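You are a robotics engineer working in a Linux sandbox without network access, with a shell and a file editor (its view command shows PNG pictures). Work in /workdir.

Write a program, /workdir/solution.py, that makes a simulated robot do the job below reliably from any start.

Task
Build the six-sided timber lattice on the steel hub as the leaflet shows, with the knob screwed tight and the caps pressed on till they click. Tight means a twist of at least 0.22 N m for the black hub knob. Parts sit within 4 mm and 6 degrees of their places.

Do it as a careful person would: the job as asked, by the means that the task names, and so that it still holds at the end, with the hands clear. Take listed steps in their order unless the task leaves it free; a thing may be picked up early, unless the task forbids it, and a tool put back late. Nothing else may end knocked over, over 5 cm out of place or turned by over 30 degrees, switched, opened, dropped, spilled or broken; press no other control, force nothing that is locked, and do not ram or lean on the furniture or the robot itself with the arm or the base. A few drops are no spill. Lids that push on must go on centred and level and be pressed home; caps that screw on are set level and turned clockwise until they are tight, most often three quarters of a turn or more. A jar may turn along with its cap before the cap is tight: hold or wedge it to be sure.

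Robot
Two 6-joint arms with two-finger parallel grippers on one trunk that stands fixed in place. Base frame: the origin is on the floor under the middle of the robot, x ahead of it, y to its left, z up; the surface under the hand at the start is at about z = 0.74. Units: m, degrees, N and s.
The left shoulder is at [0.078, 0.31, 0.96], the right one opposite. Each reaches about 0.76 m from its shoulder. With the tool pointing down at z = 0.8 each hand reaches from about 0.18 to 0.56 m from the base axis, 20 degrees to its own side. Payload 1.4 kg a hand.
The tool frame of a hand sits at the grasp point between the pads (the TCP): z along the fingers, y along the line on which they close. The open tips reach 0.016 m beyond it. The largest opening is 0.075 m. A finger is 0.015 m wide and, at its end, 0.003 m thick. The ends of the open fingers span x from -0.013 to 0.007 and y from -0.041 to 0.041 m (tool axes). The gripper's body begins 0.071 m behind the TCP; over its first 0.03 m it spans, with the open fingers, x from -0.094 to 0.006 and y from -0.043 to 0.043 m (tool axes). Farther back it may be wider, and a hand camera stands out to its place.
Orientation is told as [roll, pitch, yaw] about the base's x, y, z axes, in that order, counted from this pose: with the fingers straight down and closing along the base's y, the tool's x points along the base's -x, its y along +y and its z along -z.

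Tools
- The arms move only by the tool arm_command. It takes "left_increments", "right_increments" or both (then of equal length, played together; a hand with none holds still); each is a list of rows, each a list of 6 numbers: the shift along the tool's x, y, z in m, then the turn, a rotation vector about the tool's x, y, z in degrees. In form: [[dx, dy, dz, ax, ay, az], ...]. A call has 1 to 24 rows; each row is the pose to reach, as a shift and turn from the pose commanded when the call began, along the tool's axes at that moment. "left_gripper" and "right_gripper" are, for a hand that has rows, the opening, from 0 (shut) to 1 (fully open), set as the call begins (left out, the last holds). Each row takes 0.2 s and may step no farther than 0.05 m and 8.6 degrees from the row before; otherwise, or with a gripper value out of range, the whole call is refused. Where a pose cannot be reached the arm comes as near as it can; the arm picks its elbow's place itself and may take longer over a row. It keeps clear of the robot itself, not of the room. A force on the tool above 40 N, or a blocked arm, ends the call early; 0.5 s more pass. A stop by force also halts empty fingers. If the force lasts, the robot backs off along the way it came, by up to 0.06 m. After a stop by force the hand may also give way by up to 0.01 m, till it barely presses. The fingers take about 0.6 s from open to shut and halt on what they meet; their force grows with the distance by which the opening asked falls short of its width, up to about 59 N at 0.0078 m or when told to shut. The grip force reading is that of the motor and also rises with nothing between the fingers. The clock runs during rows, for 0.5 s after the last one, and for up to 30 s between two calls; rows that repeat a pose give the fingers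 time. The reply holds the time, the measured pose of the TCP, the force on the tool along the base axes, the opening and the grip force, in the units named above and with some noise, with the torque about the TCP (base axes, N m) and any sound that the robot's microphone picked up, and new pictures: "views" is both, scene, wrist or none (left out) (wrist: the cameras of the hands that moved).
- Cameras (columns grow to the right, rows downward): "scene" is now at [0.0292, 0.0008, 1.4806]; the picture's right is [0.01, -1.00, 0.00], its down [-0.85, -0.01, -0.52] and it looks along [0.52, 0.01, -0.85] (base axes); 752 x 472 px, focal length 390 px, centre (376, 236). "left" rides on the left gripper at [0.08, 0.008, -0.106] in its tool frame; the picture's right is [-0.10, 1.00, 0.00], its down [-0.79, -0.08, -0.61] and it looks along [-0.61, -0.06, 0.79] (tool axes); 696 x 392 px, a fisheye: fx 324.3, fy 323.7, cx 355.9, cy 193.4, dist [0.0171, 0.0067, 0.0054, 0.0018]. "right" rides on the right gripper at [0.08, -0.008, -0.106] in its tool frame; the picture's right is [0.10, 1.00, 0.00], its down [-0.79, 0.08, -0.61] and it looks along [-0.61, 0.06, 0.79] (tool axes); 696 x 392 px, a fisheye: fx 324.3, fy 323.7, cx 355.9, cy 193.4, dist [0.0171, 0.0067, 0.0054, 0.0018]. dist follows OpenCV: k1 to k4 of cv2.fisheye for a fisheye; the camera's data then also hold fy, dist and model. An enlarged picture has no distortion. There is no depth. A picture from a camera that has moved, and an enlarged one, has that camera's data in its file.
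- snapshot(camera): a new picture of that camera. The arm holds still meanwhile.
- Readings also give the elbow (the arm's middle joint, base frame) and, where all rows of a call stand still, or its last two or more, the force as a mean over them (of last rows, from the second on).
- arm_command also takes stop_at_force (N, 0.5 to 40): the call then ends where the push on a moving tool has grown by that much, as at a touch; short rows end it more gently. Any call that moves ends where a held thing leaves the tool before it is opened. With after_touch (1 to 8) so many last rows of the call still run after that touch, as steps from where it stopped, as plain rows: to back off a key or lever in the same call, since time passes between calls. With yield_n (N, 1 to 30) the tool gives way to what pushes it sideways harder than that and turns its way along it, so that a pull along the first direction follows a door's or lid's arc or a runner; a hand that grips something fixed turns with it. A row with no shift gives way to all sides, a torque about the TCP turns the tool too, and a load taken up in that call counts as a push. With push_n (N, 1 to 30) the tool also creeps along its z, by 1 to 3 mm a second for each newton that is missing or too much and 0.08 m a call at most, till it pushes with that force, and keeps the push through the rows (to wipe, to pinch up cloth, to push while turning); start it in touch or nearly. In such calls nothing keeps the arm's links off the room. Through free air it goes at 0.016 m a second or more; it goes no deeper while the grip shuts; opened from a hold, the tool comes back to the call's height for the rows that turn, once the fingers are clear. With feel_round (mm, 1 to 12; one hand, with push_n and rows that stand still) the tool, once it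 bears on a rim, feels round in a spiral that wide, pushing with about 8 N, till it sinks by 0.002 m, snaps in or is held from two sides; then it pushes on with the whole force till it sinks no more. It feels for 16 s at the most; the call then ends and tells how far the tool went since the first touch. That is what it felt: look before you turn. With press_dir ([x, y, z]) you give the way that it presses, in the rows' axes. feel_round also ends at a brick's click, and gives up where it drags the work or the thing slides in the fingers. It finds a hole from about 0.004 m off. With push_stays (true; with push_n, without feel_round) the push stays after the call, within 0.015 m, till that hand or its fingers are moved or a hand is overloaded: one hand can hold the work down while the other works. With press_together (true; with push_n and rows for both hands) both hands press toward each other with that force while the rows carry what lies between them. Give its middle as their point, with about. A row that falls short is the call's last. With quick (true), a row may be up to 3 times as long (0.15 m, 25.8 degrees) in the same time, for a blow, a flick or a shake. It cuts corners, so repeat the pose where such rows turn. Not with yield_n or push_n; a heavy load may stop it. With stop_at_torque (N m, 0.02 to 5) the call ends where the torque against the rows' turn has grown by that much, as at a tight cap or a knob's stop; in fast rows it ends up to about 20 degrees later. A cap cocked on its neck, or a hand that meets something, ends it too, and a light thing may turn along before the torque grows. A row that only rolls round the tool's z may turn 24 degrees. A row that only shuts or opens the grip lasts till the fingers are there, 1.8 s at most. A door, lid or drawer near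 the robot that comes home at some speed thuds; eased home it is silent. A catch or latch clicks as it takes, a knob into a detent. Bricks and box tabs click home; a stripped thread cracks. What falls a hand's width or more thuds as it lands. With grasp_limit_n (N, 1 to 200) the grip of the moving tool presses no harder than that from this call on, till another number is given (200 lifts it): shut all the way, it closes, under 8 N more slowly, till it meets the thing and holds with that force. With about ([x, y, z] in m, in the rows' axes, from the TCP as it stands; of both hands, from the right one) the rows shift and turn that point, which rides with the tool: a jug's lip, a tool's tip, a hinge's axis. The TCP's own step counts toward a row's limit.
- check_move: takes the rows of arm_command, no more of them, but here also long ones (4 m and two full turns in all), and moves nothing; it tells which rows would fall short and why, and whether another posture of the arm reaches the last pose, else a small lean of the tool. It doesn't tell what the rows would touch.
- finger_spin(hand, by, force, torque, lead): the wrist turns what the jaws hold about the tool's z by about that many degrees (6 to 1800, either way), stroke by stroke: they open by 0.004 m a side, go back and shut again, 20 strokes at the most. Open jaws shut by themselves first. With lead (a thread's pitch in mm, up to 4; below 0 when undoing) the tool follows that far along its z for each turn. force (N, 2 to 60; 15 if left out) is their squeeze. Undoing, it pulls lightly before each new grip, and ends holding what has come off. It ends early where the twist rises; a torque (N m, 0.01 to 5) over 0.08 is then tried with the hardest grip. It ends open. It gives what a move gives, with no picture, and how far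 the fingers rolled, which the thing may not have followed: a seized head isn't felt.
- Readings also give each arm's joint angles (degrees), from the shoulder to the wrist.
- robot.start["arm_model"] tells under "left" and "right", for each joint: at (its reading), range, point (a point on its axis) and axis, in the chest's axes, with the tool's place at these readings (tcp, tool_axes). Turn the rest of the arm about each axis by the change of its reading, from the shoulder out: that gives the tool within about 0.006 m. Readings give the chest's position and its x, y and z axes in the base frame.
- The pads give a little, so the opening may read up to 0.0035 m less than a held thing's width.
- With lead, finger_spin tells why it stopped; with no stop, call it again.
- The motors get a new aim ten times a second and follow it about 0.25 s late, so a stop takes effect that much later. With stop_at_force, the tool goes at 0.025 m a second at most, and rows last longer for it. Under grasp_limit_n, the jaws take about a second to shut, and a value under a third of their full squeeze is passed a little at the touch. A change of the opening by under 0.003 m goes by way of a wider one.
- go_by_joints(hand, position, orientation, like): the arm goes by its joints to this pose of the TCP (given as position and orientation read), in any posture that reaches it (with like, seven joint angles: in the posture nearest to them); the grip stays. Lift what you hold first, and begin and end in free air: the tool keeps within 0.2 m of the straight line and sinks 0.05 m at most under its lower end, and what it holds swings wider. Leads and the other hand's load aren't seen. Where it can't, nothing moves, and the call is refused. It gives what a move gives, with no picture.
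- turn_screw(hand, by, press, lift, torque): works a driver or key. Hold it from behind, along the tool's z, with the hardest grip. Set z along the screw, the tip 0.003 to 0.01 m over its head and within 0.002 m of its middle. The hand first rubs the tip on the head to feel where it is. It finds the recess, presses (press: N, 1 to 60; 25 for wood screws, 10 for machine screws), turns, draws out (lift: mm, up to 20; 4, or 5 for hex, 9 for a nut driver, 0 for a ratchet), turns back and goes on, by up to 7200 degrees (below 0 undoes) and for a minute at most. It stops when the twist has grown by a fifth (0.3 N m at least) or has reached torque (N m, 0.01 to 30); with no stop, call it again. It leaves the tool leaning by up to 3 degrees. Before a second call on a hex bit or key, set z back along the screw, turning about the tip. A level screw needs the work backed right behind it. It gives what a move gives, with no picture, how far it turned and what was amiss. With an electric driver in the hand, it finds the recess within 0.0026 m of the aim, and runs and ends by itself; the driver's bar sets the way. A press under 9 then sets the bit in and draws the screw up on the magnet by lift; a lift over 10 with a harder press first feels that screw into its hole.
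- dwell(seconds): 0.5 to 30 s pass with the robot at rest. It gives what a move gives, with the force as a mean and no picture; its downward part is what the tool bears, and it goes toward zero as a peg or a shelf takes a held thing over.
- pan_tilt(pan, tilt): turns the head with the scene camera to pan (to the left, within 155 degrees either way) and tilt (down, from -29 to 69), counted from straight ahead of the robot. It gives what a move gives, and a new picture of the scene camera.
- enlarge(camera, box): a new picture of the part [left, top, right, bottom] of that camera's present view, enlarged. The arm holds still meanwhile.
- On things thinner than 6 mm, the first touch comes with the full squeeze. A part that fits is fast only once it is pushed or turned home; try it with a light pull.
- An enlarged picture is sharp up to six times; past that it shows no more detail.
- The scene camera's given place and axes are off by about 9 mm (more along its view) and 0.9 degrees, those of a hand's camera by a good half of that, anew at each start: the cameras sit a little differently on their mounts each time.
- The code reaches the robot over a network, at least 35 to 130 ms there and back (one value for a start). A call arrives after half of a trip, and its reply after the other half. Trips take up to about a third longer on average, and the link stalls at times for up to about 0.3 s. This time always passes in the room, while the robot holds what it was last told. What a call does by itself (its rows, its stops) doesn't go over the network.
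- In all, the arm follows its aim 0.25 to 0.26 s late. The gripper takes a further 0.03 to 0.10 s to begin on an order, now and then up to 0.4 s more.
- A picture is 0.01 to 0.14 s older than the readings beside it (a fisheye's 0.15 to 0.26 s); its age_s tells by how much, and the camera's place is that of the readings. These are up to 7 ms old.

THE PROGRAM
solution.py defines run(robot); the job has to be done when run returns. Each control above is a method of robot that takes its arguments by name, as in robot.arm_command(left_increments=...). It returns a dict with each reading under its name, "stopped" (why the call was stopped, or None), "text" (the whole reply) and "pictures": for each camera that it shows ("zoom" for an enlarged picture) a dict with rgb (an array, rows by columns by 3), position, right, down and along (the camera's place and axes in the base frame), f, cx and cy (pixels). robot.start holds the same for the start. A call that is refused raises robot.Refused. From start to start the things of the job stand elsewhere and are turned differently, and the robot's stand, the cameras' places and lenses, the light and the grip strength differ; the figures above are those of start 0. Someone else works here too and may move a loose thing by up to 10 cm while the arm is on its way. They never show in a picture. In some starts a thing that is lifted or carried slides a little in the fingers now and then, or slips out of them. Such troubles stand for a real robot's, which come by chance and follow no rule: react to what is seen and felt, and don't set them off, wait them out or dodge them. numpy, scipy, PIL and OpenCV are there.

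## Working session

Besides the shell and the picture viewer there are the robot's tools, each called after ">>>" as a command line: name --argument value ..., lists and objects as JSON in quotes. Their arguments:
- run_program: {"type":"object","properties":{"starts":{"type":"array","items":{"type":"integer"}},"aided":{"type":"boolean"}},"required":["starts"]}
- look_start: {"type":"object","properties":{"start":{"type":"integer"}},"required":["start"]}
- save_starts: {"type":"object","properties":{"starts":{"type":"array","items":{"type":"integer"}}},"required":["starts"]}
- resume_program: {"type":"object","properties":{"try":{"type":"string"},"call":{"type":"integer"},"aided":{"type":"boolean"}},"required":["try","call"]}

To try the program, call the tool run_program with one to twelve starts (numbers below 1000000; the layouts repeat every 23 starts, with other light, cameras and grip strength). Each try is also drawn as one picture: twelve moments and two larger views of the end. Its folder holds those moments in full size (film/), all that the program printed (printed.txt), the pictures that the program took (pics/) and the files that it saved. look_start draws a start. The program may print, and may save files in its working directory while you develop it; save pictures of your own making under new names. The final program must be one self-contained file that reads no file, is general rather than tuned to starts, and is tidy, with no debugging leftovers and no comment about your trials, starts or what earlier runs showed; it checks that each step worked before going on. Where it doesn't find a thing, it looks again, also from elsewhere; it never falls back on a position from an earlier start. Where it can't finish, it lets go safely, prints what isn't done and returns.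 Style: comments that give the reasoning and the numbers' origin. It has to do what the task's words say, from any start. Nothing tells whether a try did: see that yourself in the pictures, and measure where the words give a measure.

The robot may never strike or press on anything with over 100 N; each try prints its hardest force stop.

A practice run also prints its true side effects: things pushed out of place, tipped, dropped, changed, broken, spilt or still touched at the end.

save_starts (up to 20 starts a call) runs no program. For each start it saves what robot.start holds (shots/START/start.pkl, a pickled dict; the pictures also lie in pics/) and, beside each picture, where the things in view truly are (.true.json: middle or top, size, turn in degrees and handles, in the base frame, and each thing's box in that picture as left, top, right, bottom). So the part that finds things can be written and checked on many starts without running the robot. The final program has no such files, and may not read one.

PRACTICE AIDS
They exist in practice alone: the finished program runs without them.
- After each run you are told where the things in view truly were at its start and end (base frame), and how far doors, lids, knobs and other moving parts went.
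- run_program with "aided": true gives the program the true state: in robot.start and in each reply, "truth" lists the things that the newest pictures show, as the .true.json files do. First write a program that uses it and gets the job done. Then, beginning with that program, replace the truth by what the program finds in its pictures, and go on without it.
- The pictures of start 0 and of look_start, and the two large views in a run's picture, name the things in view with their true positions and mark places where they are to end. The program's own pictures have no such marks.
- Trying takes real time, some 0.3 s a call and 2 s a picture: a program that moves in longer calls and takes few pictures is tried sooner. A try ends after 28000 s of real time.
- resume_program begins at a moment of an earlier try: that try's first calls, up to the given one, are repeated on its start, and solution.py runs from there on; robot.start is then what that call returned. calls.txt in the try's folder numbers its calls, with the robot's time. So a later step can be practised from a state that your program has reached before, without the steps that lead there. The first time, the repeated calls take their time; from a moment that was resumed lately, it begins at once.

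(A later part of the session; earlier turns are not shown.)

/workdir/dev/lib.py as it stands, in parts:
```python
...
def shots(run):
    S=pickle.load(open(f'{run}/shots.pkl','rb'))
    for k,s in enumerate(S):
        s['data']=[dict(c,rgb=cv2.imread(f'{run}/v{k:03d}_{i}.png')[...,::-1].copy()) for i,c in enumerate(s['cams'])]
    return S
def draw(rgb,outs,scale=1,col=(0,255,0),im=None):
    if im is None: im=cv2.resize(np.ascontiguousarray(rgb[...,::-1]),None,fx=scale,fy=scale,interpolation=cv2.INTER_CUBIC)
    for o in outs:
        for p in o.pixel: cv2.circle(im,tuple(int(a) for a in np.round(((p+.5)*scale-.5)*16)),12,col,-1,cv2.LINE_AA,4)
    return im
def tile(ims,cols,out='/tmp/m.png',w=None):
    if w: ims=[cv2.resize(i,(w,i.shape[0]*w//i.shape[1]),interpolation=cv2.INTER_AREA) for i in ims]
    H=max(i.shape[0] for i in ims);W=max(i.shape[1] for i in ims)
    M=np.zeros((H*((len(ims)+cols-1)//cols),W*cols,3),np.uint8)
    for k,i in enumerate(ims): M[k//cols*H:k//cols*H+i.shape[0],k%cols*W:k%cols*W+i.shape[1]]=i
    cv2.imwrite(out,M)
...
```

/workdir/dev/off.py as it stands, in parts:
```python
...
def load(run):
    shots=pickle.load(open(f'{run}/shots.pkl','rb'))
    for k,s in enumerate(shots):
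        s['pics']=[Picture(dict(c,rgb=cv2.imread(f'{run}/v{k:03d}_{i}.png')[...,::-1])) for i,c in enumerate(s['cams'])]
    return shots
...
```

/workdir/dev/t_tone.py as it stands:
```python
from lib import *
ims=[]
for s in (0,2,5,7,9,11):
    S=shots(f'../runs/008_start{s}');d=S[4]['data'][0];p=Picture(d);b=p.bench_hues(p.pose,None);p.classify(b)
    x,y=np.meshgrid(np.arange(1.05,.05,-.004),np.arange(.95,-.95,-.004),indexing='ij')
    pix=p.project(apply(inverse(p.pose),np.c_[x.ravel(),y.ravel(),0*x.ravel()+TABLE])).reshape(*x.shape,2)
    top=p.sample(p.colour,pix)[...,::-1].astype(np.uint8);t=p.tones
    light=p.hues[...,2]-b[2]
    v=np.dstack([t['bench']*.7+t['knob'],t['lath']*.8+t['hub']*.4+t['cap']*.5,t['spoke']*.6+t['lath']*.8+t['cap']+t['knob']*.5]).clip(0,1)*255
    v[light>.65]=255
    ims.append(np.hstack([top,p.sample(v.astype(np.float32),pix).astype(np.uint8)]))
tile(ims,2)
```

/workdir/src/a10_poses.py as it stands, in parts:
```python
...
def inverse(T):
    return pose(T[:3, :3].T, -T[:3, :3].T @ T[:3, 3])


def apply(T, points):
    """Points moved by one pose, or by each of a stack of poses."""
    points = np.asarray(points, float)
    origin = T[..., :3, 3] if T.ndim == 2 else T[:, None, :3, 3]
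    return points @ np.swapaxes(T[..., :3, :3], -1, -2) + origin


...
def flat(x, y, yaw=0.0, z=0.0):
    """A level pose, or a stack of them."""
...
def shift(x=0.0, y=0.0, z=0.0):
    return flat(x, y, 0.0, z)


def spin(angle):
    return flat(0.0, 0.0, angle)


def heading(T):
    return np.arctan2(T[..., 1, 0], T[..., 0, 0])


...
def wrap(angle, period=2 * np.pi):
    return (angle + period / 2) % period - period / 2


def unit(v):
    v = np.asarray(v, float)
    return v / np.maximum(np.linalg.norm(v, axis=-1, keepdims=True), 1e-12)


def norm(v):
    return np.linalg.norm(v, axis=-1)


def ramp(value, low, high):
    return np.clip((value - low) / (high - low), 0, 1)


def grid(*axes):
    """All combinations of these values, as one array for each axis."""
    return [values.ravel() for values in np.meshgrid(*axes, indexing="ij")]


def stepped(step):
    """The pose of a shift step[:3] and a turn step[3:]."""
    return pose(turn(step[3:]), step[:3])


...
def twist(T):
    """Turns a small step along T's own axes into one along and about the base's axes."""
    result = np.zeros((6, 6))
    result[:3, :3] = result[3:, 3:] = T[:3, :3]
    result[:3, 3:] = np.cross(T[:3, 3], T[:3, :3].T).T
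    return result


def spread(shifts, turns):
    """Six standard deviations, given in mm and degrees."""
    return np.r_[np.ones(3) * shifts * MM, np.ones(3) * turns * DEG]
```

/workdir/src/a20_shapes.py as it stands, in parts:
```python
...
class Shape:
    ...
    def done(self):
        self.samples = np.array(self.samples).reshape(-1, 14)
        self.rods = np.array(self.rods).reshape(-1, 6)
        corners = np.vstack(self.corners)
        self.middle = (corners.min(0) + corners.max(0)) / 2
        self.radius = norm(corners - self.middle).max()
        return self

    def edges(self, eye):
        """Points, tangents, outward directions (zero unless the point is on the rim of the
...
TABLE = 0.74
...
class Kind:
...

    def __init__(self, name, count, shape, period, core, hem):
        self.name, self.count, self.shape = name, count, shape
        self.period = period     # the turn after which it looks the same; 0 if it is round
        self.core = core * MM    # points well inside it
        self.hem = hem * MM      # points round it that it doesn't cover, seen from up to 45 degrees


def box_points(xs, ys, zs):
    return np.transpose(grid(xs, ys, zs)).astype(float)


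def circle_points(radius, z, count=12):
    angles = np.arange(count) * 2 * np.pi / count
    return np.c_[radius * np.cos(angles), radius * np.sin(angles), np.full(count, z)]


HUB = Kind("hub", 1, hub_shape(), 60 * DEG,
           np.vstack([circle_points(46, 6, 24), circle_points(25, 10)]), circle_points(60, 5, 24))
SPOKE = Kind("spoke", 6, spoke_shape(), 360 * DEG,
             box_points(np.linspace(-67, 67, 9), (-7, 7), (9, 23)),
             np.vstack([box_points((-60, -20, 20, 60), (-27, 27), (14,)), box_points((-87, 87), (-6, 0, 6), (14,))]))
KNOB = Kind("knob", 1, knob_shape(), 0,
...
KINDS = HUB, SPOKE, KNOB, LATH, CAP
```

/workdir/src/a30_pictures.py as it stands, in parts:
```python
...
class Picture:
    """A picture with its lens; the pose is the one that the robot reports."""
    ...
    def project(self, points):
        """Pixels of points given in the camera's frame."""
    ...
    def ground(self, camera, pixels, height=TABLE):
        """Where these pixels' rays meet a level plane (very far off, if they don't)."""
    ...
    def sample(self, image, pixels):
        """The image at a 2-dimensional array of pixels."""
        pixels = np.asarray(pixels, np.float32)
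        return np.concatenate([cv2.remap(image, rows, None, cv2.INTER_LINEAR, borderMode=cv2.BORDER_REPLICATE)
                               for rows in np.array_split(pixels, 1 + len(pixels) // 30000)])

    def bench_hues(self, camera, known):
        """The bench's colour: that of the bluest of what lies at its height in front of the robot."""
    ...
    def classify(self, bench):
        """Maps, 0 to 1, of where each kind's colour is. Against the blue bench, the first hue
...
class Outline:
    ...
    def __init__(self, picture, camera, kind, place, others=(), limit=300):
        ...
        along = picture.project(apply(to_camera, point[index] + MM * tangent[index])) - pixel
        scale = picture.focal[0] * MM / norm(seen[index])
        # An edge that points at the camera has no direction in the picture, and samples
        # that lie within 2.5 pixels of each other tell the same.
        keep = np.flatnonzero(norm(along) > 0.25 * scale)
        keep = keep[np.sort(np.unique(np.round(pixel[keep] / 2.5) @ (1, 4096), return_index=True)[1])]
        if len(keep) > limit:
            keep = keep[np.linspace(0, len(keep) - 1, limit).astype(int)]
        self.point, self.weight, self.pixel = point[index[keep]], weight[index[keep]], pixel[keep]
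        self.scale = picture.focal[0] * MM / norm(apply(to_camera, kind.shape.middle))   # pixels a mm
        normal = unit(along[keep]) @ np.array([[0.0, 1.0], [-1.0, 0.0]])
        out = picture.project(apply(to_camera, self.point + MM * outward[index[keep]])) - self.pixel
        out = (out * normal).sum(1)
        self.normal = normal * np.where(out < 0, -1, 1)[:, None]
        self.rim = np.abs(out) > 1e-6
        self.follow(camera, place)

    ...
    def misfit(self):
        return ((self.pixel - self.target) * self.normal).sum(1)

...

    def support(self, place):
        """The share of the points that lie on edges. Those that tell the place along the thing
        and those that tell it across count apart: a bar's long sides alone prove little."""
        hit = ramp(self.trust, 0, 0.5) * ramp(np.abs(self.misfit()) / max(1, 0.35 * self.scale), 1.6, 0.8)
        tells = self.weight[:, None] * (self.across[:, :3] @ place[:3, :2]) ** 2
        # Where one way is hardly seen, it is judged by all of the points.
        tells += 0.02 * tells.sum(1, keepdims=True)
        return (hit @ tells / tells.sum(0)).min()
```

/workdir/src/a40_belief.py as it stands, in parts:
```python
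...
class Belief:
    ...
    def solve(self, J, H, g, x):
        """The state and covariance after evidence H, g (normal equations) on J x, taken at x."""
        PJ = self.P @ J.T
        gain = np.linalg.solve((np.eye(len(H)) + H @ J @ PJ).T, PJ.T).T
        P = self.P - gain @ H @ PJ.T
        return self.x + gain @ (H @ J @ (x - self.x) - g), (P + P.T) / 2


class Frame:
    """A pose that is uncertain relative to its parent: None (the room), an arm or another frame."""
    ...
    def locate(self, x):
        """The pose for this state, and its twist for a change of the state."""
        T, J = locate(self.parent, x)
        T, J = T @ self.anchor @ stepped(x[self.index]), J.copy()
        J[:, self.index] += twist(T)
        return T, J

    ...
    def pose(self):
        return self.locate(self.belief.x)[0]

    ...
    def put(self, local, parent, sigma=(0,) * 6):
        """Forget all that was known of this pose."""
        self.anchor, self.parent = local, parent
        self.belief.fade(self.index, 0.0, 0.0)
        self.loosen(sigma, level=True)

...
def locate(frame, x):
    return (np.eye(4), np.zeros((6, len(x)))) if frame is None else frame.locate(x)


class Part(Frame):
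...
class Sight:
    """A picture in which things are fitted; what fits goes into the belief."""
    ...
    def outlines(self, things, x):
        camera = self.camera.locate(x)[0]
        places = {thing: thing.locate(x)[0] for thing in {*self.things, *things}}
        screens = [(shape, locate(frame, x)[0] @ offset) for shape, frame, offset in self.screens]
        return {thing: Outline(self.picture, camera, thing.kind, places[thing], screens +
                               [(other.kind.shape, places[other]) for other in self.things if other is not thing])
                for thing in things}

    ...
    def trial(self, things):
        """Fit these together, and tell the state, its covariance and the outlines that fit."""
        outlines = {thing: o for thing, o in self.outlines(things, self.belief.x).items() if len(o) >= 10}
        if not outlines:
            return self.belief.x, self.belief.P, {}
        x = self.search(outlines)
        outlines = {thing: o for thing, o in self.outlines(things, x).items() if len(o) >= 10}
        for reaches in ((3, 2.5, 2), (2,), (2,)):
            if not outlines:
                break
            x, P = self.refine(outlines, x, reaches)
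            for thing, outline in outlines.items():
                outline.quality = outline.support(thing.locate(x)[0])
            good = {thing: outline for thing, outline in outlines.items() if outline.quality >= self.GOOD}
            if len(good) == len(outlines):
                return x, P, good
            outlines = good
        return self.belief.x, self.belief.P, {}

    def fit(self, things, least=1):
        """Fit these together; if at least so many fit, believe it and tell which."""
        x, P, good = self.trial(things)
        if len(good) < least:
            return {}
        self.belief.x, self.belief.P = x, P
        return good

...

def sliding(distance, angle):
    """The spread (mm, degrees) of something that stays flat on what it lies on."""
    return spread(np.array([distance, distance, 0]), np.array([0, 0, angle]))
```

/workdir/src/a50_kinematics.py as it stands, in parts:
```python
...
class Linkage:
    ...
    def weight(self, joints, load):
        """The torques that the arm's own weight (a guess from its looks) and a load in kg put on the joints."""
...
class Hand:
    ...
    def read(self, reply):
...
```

View /tmp/m.png

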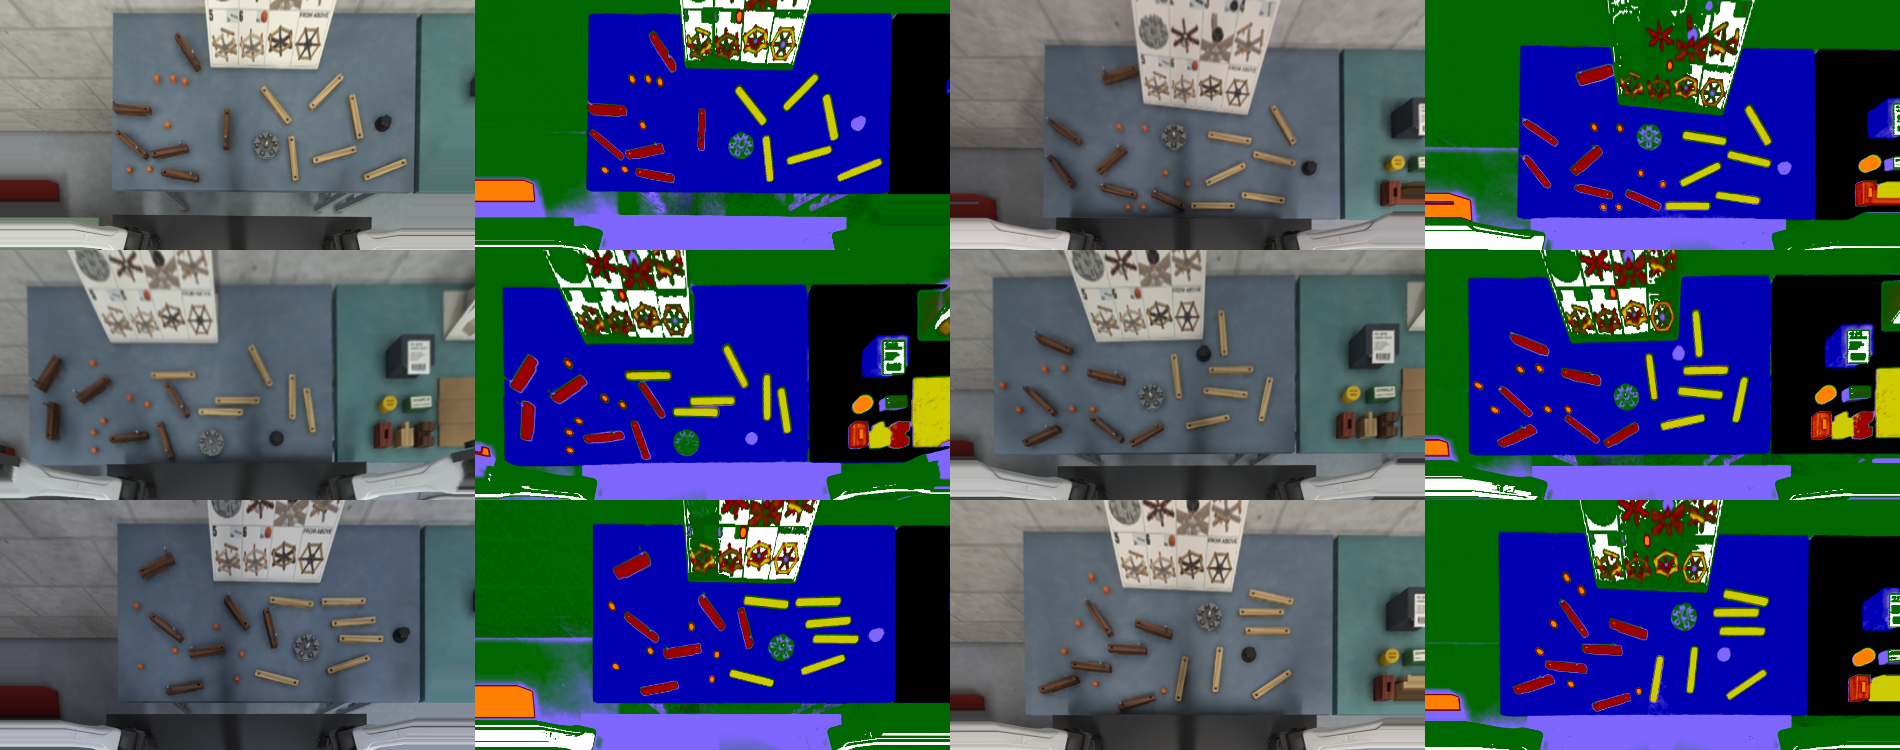

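```bash
cd /workdir && python3 - <<'E'
import re
p='src/a30_pictures.py';s=open(p).read()
s=s.replace('''        self.point, self.weight, self.pixel = point[index[keep]], weight[index[keep]], pixel[keep]
''','''        self.point, self.weight, self.pixel = point[index[keep]], weight[index[keep]], pixel[keep]
        self.fine = kind.shape.fine[index[keep]]
''')
s=s.replace('''    def support(self, place):
        """The share of the points that lie on edges. Those that tell the place along the thing
        and those that tell it across count apart: a bar's long sides alone prove little."""
        hit = ramp(self.trust, 0, 0.5) * ramp(np.abs(self.misfit()) / max(1, 0.35 * self.scale), 1.6, 0.8)
''','''    def judge(self, place):
        """Quality is the share of the points that lie on edges. Those that tell the place along
        the thing and those that tell it across count apart: a bar's long sides alone prove little.
        Detail counts the points on pins and holes that do, which tell a thing's ends apart."""
        hit = ramp(self.trust, 0, 0.5) * ramp(np.abs(self.misfit()) / max(1, 0.35 * self.scale), 1.6, 0.8)
''')
s=s.replace('''        return (hit @ tells / tells.sum(0)).min()
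''','''        self.quality = (hit @ tells / tells.sum(0)).min()
        self.detail = (hit[self.fine].sum() + 2) / (self.fine.sum() + 4)
''')
open(p,'w').write(s)
p='src/a20_shapes.py';s=open(p).read()
s=s.replace('''        corners = np.vstack(self.corners)
        self.middle''','''        self.fine = np.r_[self.samples[:, 13], np.tile(self.rods[:, 5], 2)] == 0
        corners = np.vstack(self.corners)
        self.middle''')
open(p,'w').write(s)
p='src/a40_belief.py';s=open(p).read()
s=s.replace("outline.quality = outline.support(thing.locate(x)[0])","outline.judge(thing.locate(x)[0])")
s=s.replace('''

def sliding(''','''
    def adopt(self, part, place, angle):
        """Forget where a part was, and take it to lie on the bench where this picture shows it."""
        part.put(place, None, sliding(100, angle))
        belief = self.belief
        camera, camera_J = self.camera.locate(belief.x)
        J = np.linalg.solve(twist(shift(*place[:3, 3])), part.locate(belief.x)[1] - camera_J)[:3]
        ray = unit(place[:3, 3] - camera[:3, 3])
        # Colour alone places a thing to some 3 mm across the line of sight.
        belief.x, belief.P = belief.solve(J, (np.eye(3) - np.outer(ray, ray)) / (3 * MM) ** 2, np.zeros(3), belief.x)

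    def identify(self, part, place):
        """Fit a part that was spotted there, each way round that it may lie; tell if one fits."""
        belief, best = self.belief, (0, self.belief.x, self.belief.P, part.anchor)
        for way in part.kind.ways:
            belief.x, belief.P = best[1].copy(), best[2].copy()
            before = belief.x.copy(), belief.P.copy()
            self.adopt(part, place @ way, 5 if part.kind.period else 0)
            x, P, good = self.trial([part])
            merit = good[part].quality + good[part].detail if good else 0
            yield merit, x, P, part.anchor
            belief.x, belief.P = before

    def spot(self, kind, allowed, count):
        """Up to count places on the bench where the kind's colour fills its shape and ends round it."""
        picture, camera = self.picture, self.camera.pose
        tone = picture.tone(kind, 0.5).copy()

        def erase(shape, place):
            for corners in shape.corners:
                seen = apply(inverse(camera) @ place, corners)
                if seen[:, 2].min() > 0.01:
                    rim = cv2.convexHull(np.rint(picture.project(seen)).astype(np.int32))
                    cv2.fillConvexPoly(tone, rim, 0)
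                    cv2.polylines(tone, [rim], True, 0, 2)

        def score(places):
            pixels = picture.project(apply(inverse(camera) @ flat(*places.T, TABLE), np.vstack([kind.core, kind.hem])))
            tones = picture.sample(tone, pixels) * picture.inside(pixels, 0)
            return tones[:, :len(kind.core)].mean(1) - tones[:, len(kind.core):].mean(1)

        for thing in self.things:
            erase(thing.kind.shape, thing.pose)
        seeds = picture.ground(camera, np.argwhere(tone > 0.5)[:, ::-1], TABLE + kind.core[:, 2].mean())[:, :2]
        seeds = np.unique(np.rint(seeds[allowed(seeds)] / (5 * MM)), axis=0) * 5 * MM
        yaws = np.arange(0, np.pi, 7.5 * DEG) if kind.period >= np.pi else np.zeros(1)
        places, found = np.c_[np.repeat(seeds, len(yaws), 0), np.tile(yaws, len(seeds))], []
        while len(found) < count and len(places):
            scores = score(places)
            best, steps = places[scores.argmax()], np.array([3 * MM, 3 * MM, 4 * DEG * (len(yaws) > 1)])
            if scores.max() < 0.35:
                break
            tries = best + self.random.standard_normal((400, 3)) * steps
            found.append(flat(*tries[np.argsort(-score(tries))[:20]].mean(0), TABLE))
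            erase(kind.shape, found[-1])
            places = places[(scores > 0.15) & (norm(places[:, :2] - best[:2]) > 15 * MM)]
        return found


def sliding(''')
# tidy identify
a=s.index('    def identify');b=s.index('    def spot')
s=s[:a]+'''    def identify(self, part, place):
        """Fit a part that was spotted there, each way round that it may lie; tell if one fits."""
        belief, fits = self.belief, []
        before = belief.x, belief.P
        for way in part.kind.ways:
            belief.x, belief.P = before[0].copy(), before[1].copy()
            self.adopt(part, place @ way, 5 if part.kind.period else 0)
            x, P, good = self.trial([part])
            if good:
                fits.append((good[part].quality + good[part].detail, x, P, part.anchor))
        belief.x, belief.P = before
        self.merits = [round(float(fit[0]), 2) for fit in fits]
        if fits:
            _, belief.x, belief.P, part.anchor = max(fits, key=lambda fit: fit[0])
        part.known = bool(fits)
        return part.known

'''+s[b:]
open(p,'w').write(s)
p='src/a20_shapes.py';s=open(p).read()
s=s.replace('''    def __init__(self, name, count, shape, period, core, hem):
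        self.name, self.count, self.shape = name, count, shape
''','''    def __init__(self, name, count, shape, period, core, hem, yaws=(0,)):
        self.name, self.count, self.shape = name, count, shape
        self.ways = [spin(yaw * DEG) for yaw in yaws]   # what its colour leaves open
''')
s=s.replace("circle_points(60, 5, 24))","circle_points(60, 5, 24),\n           yaws=range(0, 60, 12))")
s=s.replace("box_points((-87, 87), (-6, 0, 6), (14,))]))","box_points((-87, 87), (-6, 0, 6), (14,))]),\n             yaws=(0, 180))")
open(p,'w').write(s)
E
cat > src/a60_bench.py <<'E'

# ----------------------------------------------------------------------------
# The bench and the leaflet that stands on it
# ----------------------------------------------------------------------------

class Bench:
    """The bench's corners and the leaflet's foot. They are kept as pixels of the head's camera,
    so that they follow what is learnt about that camera later on."""

    CELL = 4 * MM

    def __init__(self, picture, camera):
        self.picture, self.camera = picture, camera
        xs, ys = np.arange(0.05, 1.2, self.CELL), np.arange(-1, 1, self.CELL)
        cells = np.transpose(grid(xs, ys, [TABLE]))
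        pixels = self.pixels(cells)
        blue = picture.sample(picture.tones["bench"], pixels.reshape(len(xs), -1, 2)) > 0.5
        blue = self.largest(blue & picture.inside(pixels).reshape(blue.shape), 7)
        corners = cv2.boxPoints(cv2.minAreaRect(cells[blue.ravel(), :2].astype(np.float32)))
        self.corner_pixels = self.pixels(np.c_[corners, np.full(4, TABLE)])
        # The leaflet is the only thing on the bench that is more than 12 cm across. It leans
        # back, so its nearest edge in the picture is its foot.
        sheet = self.largest(~blue & (self.inside(cells[:, :2]) > 0).reshape(blue.shape), 31)
        self.foot_pixels = None
        if sheet.any():
            columns = np.flatnonzero(sheet.any(0))
            x, y = xs[sheet.argmax(0)[columns]], ys[columns]
            near = x < np.median(x) + 0.03
            for tolerance in (15 * MM, 8 * MM, 8 * MM):
                line = np.polyfit(y[near], x[near], 1)
                near = abs(np.polyval(line, y) - x) < tolerance
            ends = y[near][[0, -1]]
            self.foot_pixels = self.pixels(np.c_[np.polyval(line, ends), ends, np.full(2, TABLE)])

    @staticmethod
    def largest(mask, width):
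        """The largest patch of the mask that is at least so many cells wide."""
        labels, _ = ndimage.label(cv2.morphologyEx(mask.astype(np.uint8), cv2.MORPH_OPEN, np.ones((width, width)),
                                                   borderValue=0))
        return labels == 1 + np.argmax(np.bincount(labels.ravel(), minlength=2)[1:])

    def eye(self):
        return self.picture.pose @ stepped(self.camera.belief.x[self.camera.index])

    def pixels(self, points):
        return self.picture.project(apply(inverse(self.eye()), points))

    def inside(self, points):
        """How far these points (x, y) are inside the bench's edges."""
        corners = self.picture.ground(self.eye(), self.corner_pixels)[:, :2]
        middles = (corners + np.roll(corners, 1, 0)) / 2
        inward = unit(corners.mean(0) - middles)
        return (points @ inward.T - (middles * inward).sum(1)).min(-1)

    def behind_leaflet(self, points):
        """How far these points (x, y) are behind the leaflet's foot, and how far between its ends."""
        if self.foot_pixels is None:
            return np.full((2,) + points.shape[:-1], -1.0)
        ends = self.picture.ground(self.eye(), self.foot_pixels)[:, :2]
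        along, offsets = unit(ends[1] - ends[0]), points - ends.mean(0)
        return offsets @ (along[1], -along[0]), norm(ends[1] - ends[0]) / 2 - abs(offsets @ along)

    def in_view(self, points):
        """Whether a part may be seen at these points: the leaflet's drawings of parts don't count."""
        depth, between_ends = self.behind_leaflet(points)
        eye = self.eye()[:2, 3]
        at_foot = points + (eye - points) * (np.maximum(depth, 0) / (depth - self.behind_leaflet(eye)[0]))[:, None]
        # Rising toward the camera, the sheet covers a wedge that widens a little faster than the rays do.
        covered = (depth > 0) & (np.maximum(between_ends, self.behind_leaflet(at_foot)[1]) > 0)
        return (self.inside(points) > 0) & ~covered
E
cd dev && cat > t_surv.py <<'E'
from lib import *
ims=[]
for s in map(int,sys.argv[1:]):
    t0=time.time();S=shots(f'../runs/008_start{s}');D=S[4]['data'];p=Picture(D[0]);b=p.bench_hues(p.pose,None);p.classify(b)
    B=Belief();cam=Frame(B,p.pose,None,spread(np.array([7,7,11]),.7));parts=[Part(B,k) for k in KINDS for _ in range(k.count)]
    bench=Bench(p,cam);Z=[Picture(d) for d in D[1:]];[z.classify(z.bench_hues(z.pose,b)) for z in Z]
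    rep=[];im=cv2.resize(D[0]['rgb'][...,::-1].copy(),None,fx=1.25,fy=1.25);tr=json.load(open(f'../shots/{s}/pics/000_scene.true.json'))['things']
    for kind in KINDS:
        cam.anchor=p.pose
        known=[q for q in parts if q.known];pl=Sight(p,cam,known).spot(kind,bench.in_view,kind.count+2);pix=[bench.pixels(T[:3,3]) for T in pl];r=[]
        for px,T in zip(pix,pl):
            free=[q for q in parts if q.kind is kind and not q.known]
            if not free: r.append('x');continue
            T[:3,3]=p.ground(bench.eye(),px)
            def off(z): cam.anchor=z.pose;return norm((z.project(apply(inverse(cam.pose),T[:3,3]))-z.centre)/z.centre)
            z=min(Z,key=off);cam.anchor=z.pose
            sg=Sight(z,cam,[q for q in parts if q.known]);sg.GOOD=.2;sg.identify(free[0],T);r.append(sg.merits)
        rep.append((kind.name,r))
    cam.anchor=p.pose;K=[q for q in parts if q.known]
    draw(None,Sight(p,cam,K).outlines(K,B.x).values(),1.25,im=im)
    cv2.polylines(im,[np.int32(bench.corner_pixels*1.25)],True,(0,0,255));cv2.polylines(im,[np.int32(bench.foot_pixels*1.25)],False,(0,0,255),2);ims.append(im[:440])
    print(s,len(K),'t %.1f'%(time.time()-t0),'foot',norm(np.diff(p.ground(bench.eye(),bench.foot_pixels),axis=0)).round(3),rep)
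    e=[]
    for t in tr:
        q=min([q for q in K if q.kind.name in t['name']],key=lambda q:norm(q.pose[:2,3]-t['centre'][:2]))
        e.append((round(norm(q.pose[:2,3]-t['centre'][:2])*1e3),round(wrap(heading(q.pose)-t['yaw']*DEG,q.kind.period)/DEG) if q.kind.period else 0))
    print('   ',*e)
tile(ims[:4],2)
E
python3 t_surv.py 0 2 5 7
```

```text
0 3 t 3.0 foot [0.426] [('hub', [[]]), ('spoke', [[1.83, 0.77], [], [0.79, 1.76], [], [], []]), ('knob', [[], []]), ('lath', [[], [], [], [], [], []]), ('cap', [[], [], [], [1.33], [], []])]Traceback (most recent call last):
  File "/workdir/dev/t_surv.py", line 25, in <module>
    q=min([q for q in K if q.kind.name in t['name']],key=lambda q:norm(q.pose[:2,3]-t['centre'][:2]))
ValueError: min() iterable argument is empty
```

View /tmp/m.png

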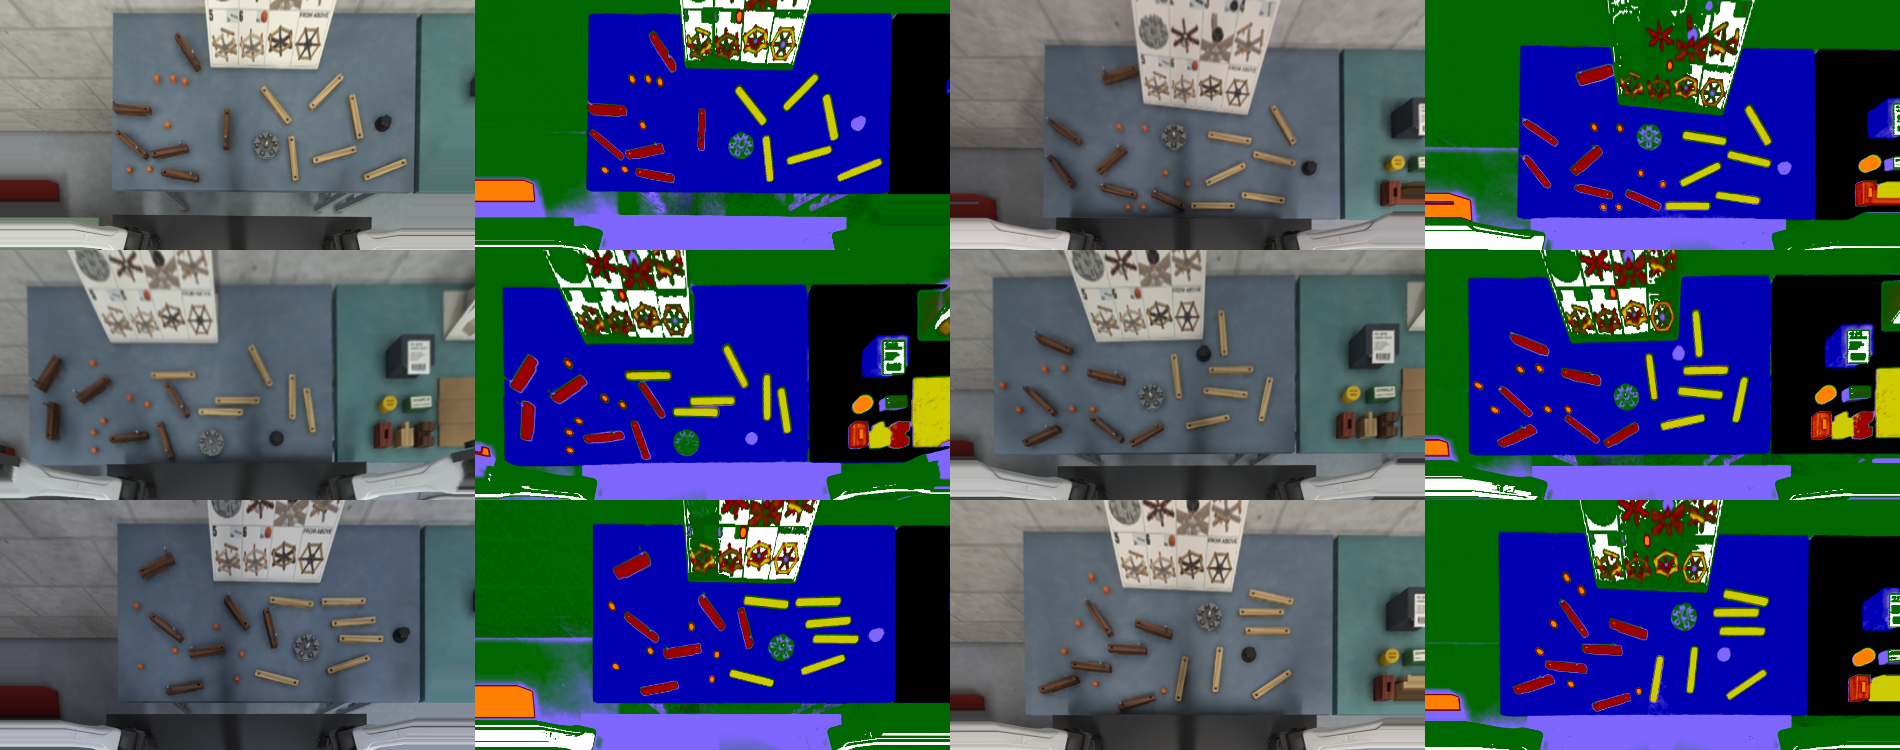

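```bash
cd /workdir/dev && sed -i 's|-z.centre)/z.centre)|)/(z.width,z.height)-.5)|' t_surv.py && python3 -c "
from lib import *
for d in shots('../runs/008_start0')[4]['data'][:3]: print({k:v for k,v in d.items() if k!='rgb'},d['rgb'].shape)
for d in shots('../runs/008_start0')[0]['data'][:3]: print({k:v for k,v in d.items() if k!='rgb'},d['rgb'].shape)" && python3 t_surv.py 0 2 5 7
```

```text
{'position': array([0.0297, 0.    , 1.4811]), 'right': array([ 0., -1.,  0.]), 'down': array([-0.8481,  0.    , -0.5299]), 'along': array([ 0.5299,  0.    , -0.8481]), 'f': 390.3, 'cx': 376.0, 'cy': 236.0, 'age_s': 0.033} (472, 752, 3)
{'position': array([0.0297, 0.    , 1.4811]), 'right': array([ 0., -1.,  0.]), 'down': array([-0.8481,  0.    , -0.5299]), 'along': array([ 0.5299,  0.    , -0.8481]), 'f': 1164.8, 'cx': 1122.0, 'cy': 450.9, 'age_s': 0.045} (472, 752, 3)
{'position': array([0.0297, 0.    , 1.4811]), 'right': array([ 0., -1.,  0.]), 'down': array([-0.8481,  0.    , -0.5299]), 'along': array([ 0.5299,  0.    , -0.8481]), 'f': 1164.8, 'cx': 376.0, 'cy': 450.9, 'age_s': 0.048} (472, 752, 3)
{'position': array([0.2797, 0.3081, 1.0383]), 'right': array([0.0957, 0.9954, 0.005 ]), 'down': array([ 0.7826, -0.0783,  0.6175]), 'along': array([ 0.6151, -0.0552, -0.7865]), 'f': 324.3, 'cx': 355.9, 'cy': 193.4, 'fy': 323.7, 'dist': array([0.0171, 0.0067, 0.0054, 0.0018]), 'model': 'fisheye', 'age_s': 0.245} (392, 696, 3)
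{'position': array([0.2797, 0.3081, 1.0383]), 'right': array([0.0957, 0.9954, 0.005 ]), 'down': array([ 0.7826, -0.0783,  0.6175]), 'along': array([ 0.6151, -0.0552, -0.7865]), 'f': 621.2, 'cx': 347.6, 'cy': 218.8, 'age_s': 0.247} (696, 696, 3)
0 20 t 5.5 foot [0.426] [('hub', [[0.96, 0.98, 1.16, 1.71, 0.95]]), ('spoke', [[0.85, 1.64], [0.97, 1.75], [1.65, 0.64], [0.93, 1.58], [0.64, 1.36], [0.67, 1.58]]), ('knob', [[1.43]]), ('lath', [[1.6], [1.58], [1.48], [1.36], [1.54], [1.51]]), ('cap', [[1.38], [1.32], [1.32], [1.33], [1.33], [1.33]])]
    (10, -1) (8, 0) (10, 0) (12, -1) (11, -1) (15, -1) (11, -1) (12, 0) (13, -1) (13, 0) (13, -1) (10, 0) (12, -1) (10, 0) (9, 0) (14, 0)
2 20 t 4.6 foot [0.422] [('hub', [[1.64, 0.98, 0.85, 0.94, 0.9]]), ('spoke', [[1.57, 0.8], [1.06, 1.5], [1.73, 0.66], [1.88, 0.67], [1.32, 0.65], [1.84, 0.44]]), ('knob', [[1.38]]), ('lath', [[1.57], [1.49], [1.41], [1.43], [1.53], [1.44]]), ('cap', [[1.26], [1.33], [1.32], [1.22], [1.25], [1.32]])]
    (8, 0) (8, 0) (8, 0) (7, 0) (7, 0) (8, 0) (8, -1) (9, 0) (8, 0) (8, 0) (9, 0) (10, 0) (9, 0) (8, 0) (8, 0) (7, 0)
5 20 t 4.4 foot [0.425] [('hub', [[0.96, 1.61, 1.64, 0.88, 0.96]]), ('spoke', [[0.79, 1.76], [1.7, 0.83], [1.73, 0.64], [0.85, 1.61], [1.79, 0.7], [0.99, 1.75]]), ('knob', [[1.19]]), ('lath', [[1.41], [1.45], [1.48], [1.44], [1.46], [1.53]]), ('cap', [[1.31], [1.34], [1.38], [1.29], [1.33], [1.28]])]
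    (6, 1) (5, 1) (8, 0) (7, 1) (6, 1) (9, 0) (7, 1) (11, 1) (8, 1) (10, 1) (9, 1) (8, 1) (10, 0) (5, 0) (5, 0) (6, 0)
7 20 t 4.4 foot [0.424] [('hub', [[0.94, 0.89, 1.66, 1.72, 1.75]]), ('spoke', [[0.78, 1.62], [0.8, 1.72], [1.5, 1.56], [0.84, 1.86], [1.59, 0.82], [1.75]]), ('knob', [[1.19]]), ('lath', [[1.67], [1.41], [1.43], [1.56], [1.44], [1.4]]), ('cap', [[1.3], [1.37], [1.39], [1.36], [1.35], [1.35]])]
    (7, 1) (8, 0) (8, 0) (6, 0) (8, 0) (9, 0) (8, 0) (6, 0) (5, 0) (7, 0) (7, 0) (6, 0) (7, 0) (9, 0) (8, 0) (9, 0)
```

```bash
cd /workdir/dev && cp /tmp/m.png /tmp/m0.png && python3 t_surv.py 1 3 4 6 8 9 10 11 | cut -c1-330; cp /tmp/m0.png /tmp/m.png
```

```text
1 20 t 5.3 foot [0.424] [('hub', [[0.61, 0.84, 0.68, 1.66, 1.63]]), ('spoke', [[0.73, 1.77], [1.83, 0.75], [1.82, 0.83], [1.1, 1.63], [0.69, 1.77], [1.86, 0.65]]), ('knob', [[1.43]]), ('lath', [[1.43], [1.5], [1.53], [1.48], [1.43], [1.41]]), ('cap', [[1.37], [1.34], [1.38], [1.37], [1.34], [1.34]])]
    (3, 0) (3, 0) (3, 0) (1, 1) (3, 0) (1, 1) (2, 0) (4, 1) (5, 0) (4, 0) (5, 0) (5, 0) (6, 1) (6, 0) (5, 0) (4, 0)
3 16 t 4.0 foot [0.369] [('hub', [[1.67, 0.89, 0.79, 0.82, 1.72]]), ('spoke', [[1.62, 0.83], [0.73, 1.62], [1.72, 0.76], [0.92, 1.47], [1.61, 0.96], [1.06, 1.68]]), ('knob', []), ('lath', [[1.48], [1.36], [1.3]]), ('cap', [[1.3], [1.31], [1.37], [1.3], [1.31], [1.31]])]
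    (4, -1) (2, -1) (1, -1) (4, -1) (4, 0) (5, 0) (3, 0) (6, 0) (177, 64) (201, 10) (5, -1) (7, 0) (141, -24) (3, 0) (4, 0) (3, 0)
4 20 t 4.9 foot [0.428] [('hub', [[0.91, 0.89, 0.92, 1.81, 1.8]]), ('spoke', [[0.51, 1.74], [0.45, 1.49], [0.56, 1.71], [0.65, 1.29], [0.89, 1.85], [0.97, 1.72]]), ('knob', [[1.23]]), ('lath', [[1.4], [1.43], [1.51], [1.43], [1.49], [1.57]]), ('cap', [[1.29], [1.33], [1.3], [1.36], [1.32], [1.28]])]
    (8, 0) (12, 0) (10, -1) (11, -1) (11, -1) (8, 1) (11, 0) (8, 0) (7, 0) (8, 0) (5, -1) (7, -1) (7, -1) (10, 0) (11, 0) (11, 0)
6 20 t 5.4 foot [0.422] [('hub', [[0.95, 0.79, 1.71, 1.72, 0.89]]), ('spoke', [[1.83, 0.68], [1.71, 0.75], [0.7, 1.74], [1.75, 0.86], [0.66, 1.77], [1.71, 0.61]]), ('knob', [[1.41]]), ('lath', [[1.52], [1.54], [1.44], [1.43], [1.44], [1.34]]), ('cap', [[1.3], [1.28], [1.28], [1.38], [1.3], [1.34]])]
    (6, 0) (5, 0) (5, 0) (6, 0) (5, 0) (5, 1) (5, 0) (5, 0) (5, 0) (5, 0) (5, 0) (5, 0) (5, 0) (6, 0) (6, 0) (6, 0)
8 20 t 4.9 foot [0.422] [('hub', [[1.73, 0.72, 0.91, 0.85, 1.74]]), ('spoke', [[0.66, 1.48], [1.6, 0.71], [1.67, 0.91], [1.63, 0.63], [1.7, 0.83], [0.81, 0.62]]), ('knob', [[1.4]]), ('lath', [[1.52], [1.44], [1.35], [1.4], [1.47], [1.49]]), ('cap', [[1.32], [1.33], [1.31], [1.32], [1.34], [1.34]])]
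    (15, 1) (12, 1) (18, 1) (15, 1) (14, 1) (17, 1) (17, 1) (16, 1) (14, 1) (13, 1) (16, 1) (17, 1) (20, 1) (16, 0) (14, 0) (15, 0)
9 20 t 4.4 foot [0.427] [('hub', [[0.9, 1.62, 1.63, 1.14, 0.96]]), ('spoke', [[1.78, 0.66], [1.7, 0.71], [1.71], [0.97, 1.63], [0.84, 1.64], [1.03, 1.58]]), ('knob', [[1.42]]), ('lath', [[1.85], [1.43], [1.55], [1.57], [1.52], [1.6]]), ('cap', [[1.28], [1.32], [1.26], [1.38], [1.34], [1.33]])]
    (5, 0) (4, 0) (4, 0) (4, 0) (3, 0) (2, 1) (4, 0) (5, 0) (5, 1) (5, 0) (5, 1) (6, 1) (5, 1) (4, 0) (4, 0) (2, 0)
10 20 t 5.3 foot [0.427] [('hub', [[0.97, 1.69, 1.66, 1.69, 0.83]]), ('spoke', [[1.8, 1.06], [1.69, 0.72], [1.86, 0.47], [0.39, 1.69], [1.13, 1.47], [1.65, 0.64]]), ('knob', [[1.3]]), ('lath', [[1.38], [1.42], [1.3], [1.43], [1.45], [1.58]]), ('cap', [[1.35], [1.33], [1.28], [1.35], [1.33], [1.35]])]
    (18, 1) (17, 1) (19, 0) (22, 1) (23, 0) (19, 1) (20, 1) (15, 1) (13, 1) (18, 1) (15, 1) (16, 1) (18, 1) (17, 0) (18, 0) (20, 0)
11 20 t 5.1 foot [0.426] [('hub', [[1.75, 1.72, 1.69, 0.85, 0.82]]), ('spoke', [[0.79, 1.71], [0.65, 1.34], [1.68, 0.58], [0.76, 1.52], [0.9, 1.55], [1.75, 1.16]]), ('knob', [[1.39]]), ('lath', [[1.49], [1.45], [1.57], [1.43], [1.53], [1.46]]), ('cap', [[1.35], [1.27], [1.31], [1.34], [1.28], [1.35]])]
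    (5, 0) (4, 0) (5, 0) (5, 0) (6, 0) (4, 0) (5, 1) (4, 0) (4, 0) (3, 0) (4, 0) (4, 0) (4, 0) (6, 0) (5, 0) (5, 0)
```

View /tmp/m.png

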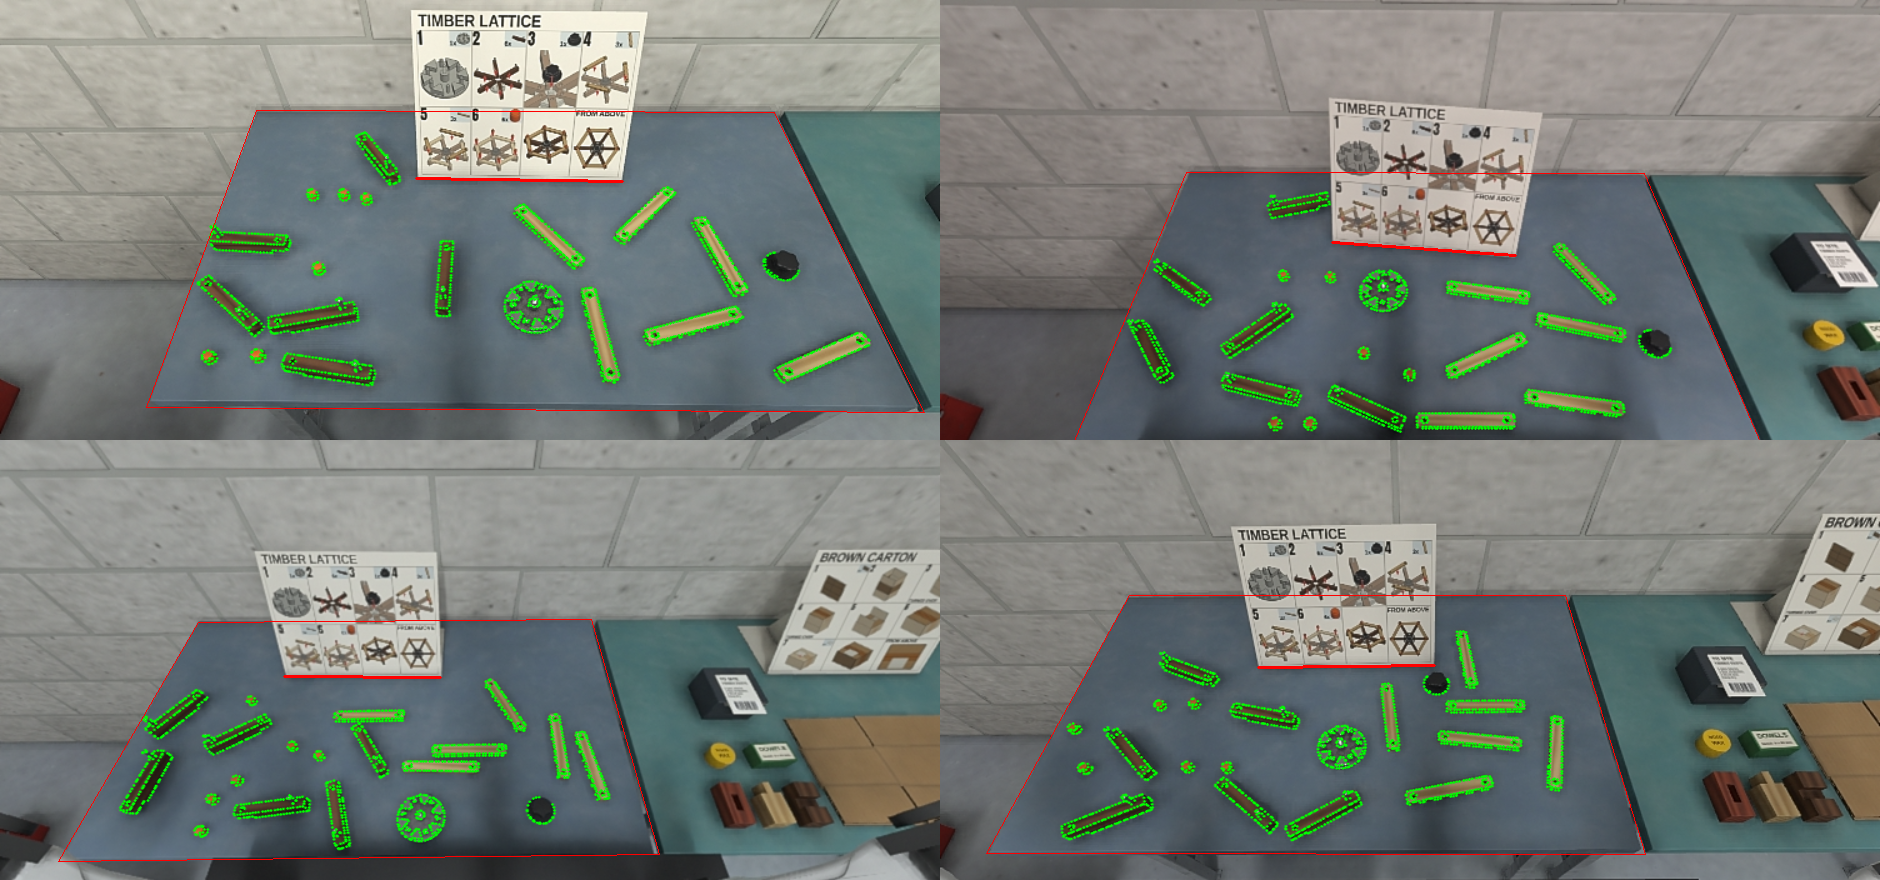

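```bash
cd /workdir/dev && python3 t_surv.py 3 8 >/dev/null; cp /tmp/m.png /tmp/m0.png; sed -i 's/for s in (0,2,5,7,9,11)/for s in (3,8)/' t_tone.py; python3 t_tone.py; python3 -c "
import cv2,numpy as np
a=cv2.imread('/tmp/m0.png');b=cv2.imread('/tmp/m.png');cv2.imwrite('/tmp/m.png',np.vstack([a,b[:,:a.shape[1]]]))"
```

```text
(no output)
```

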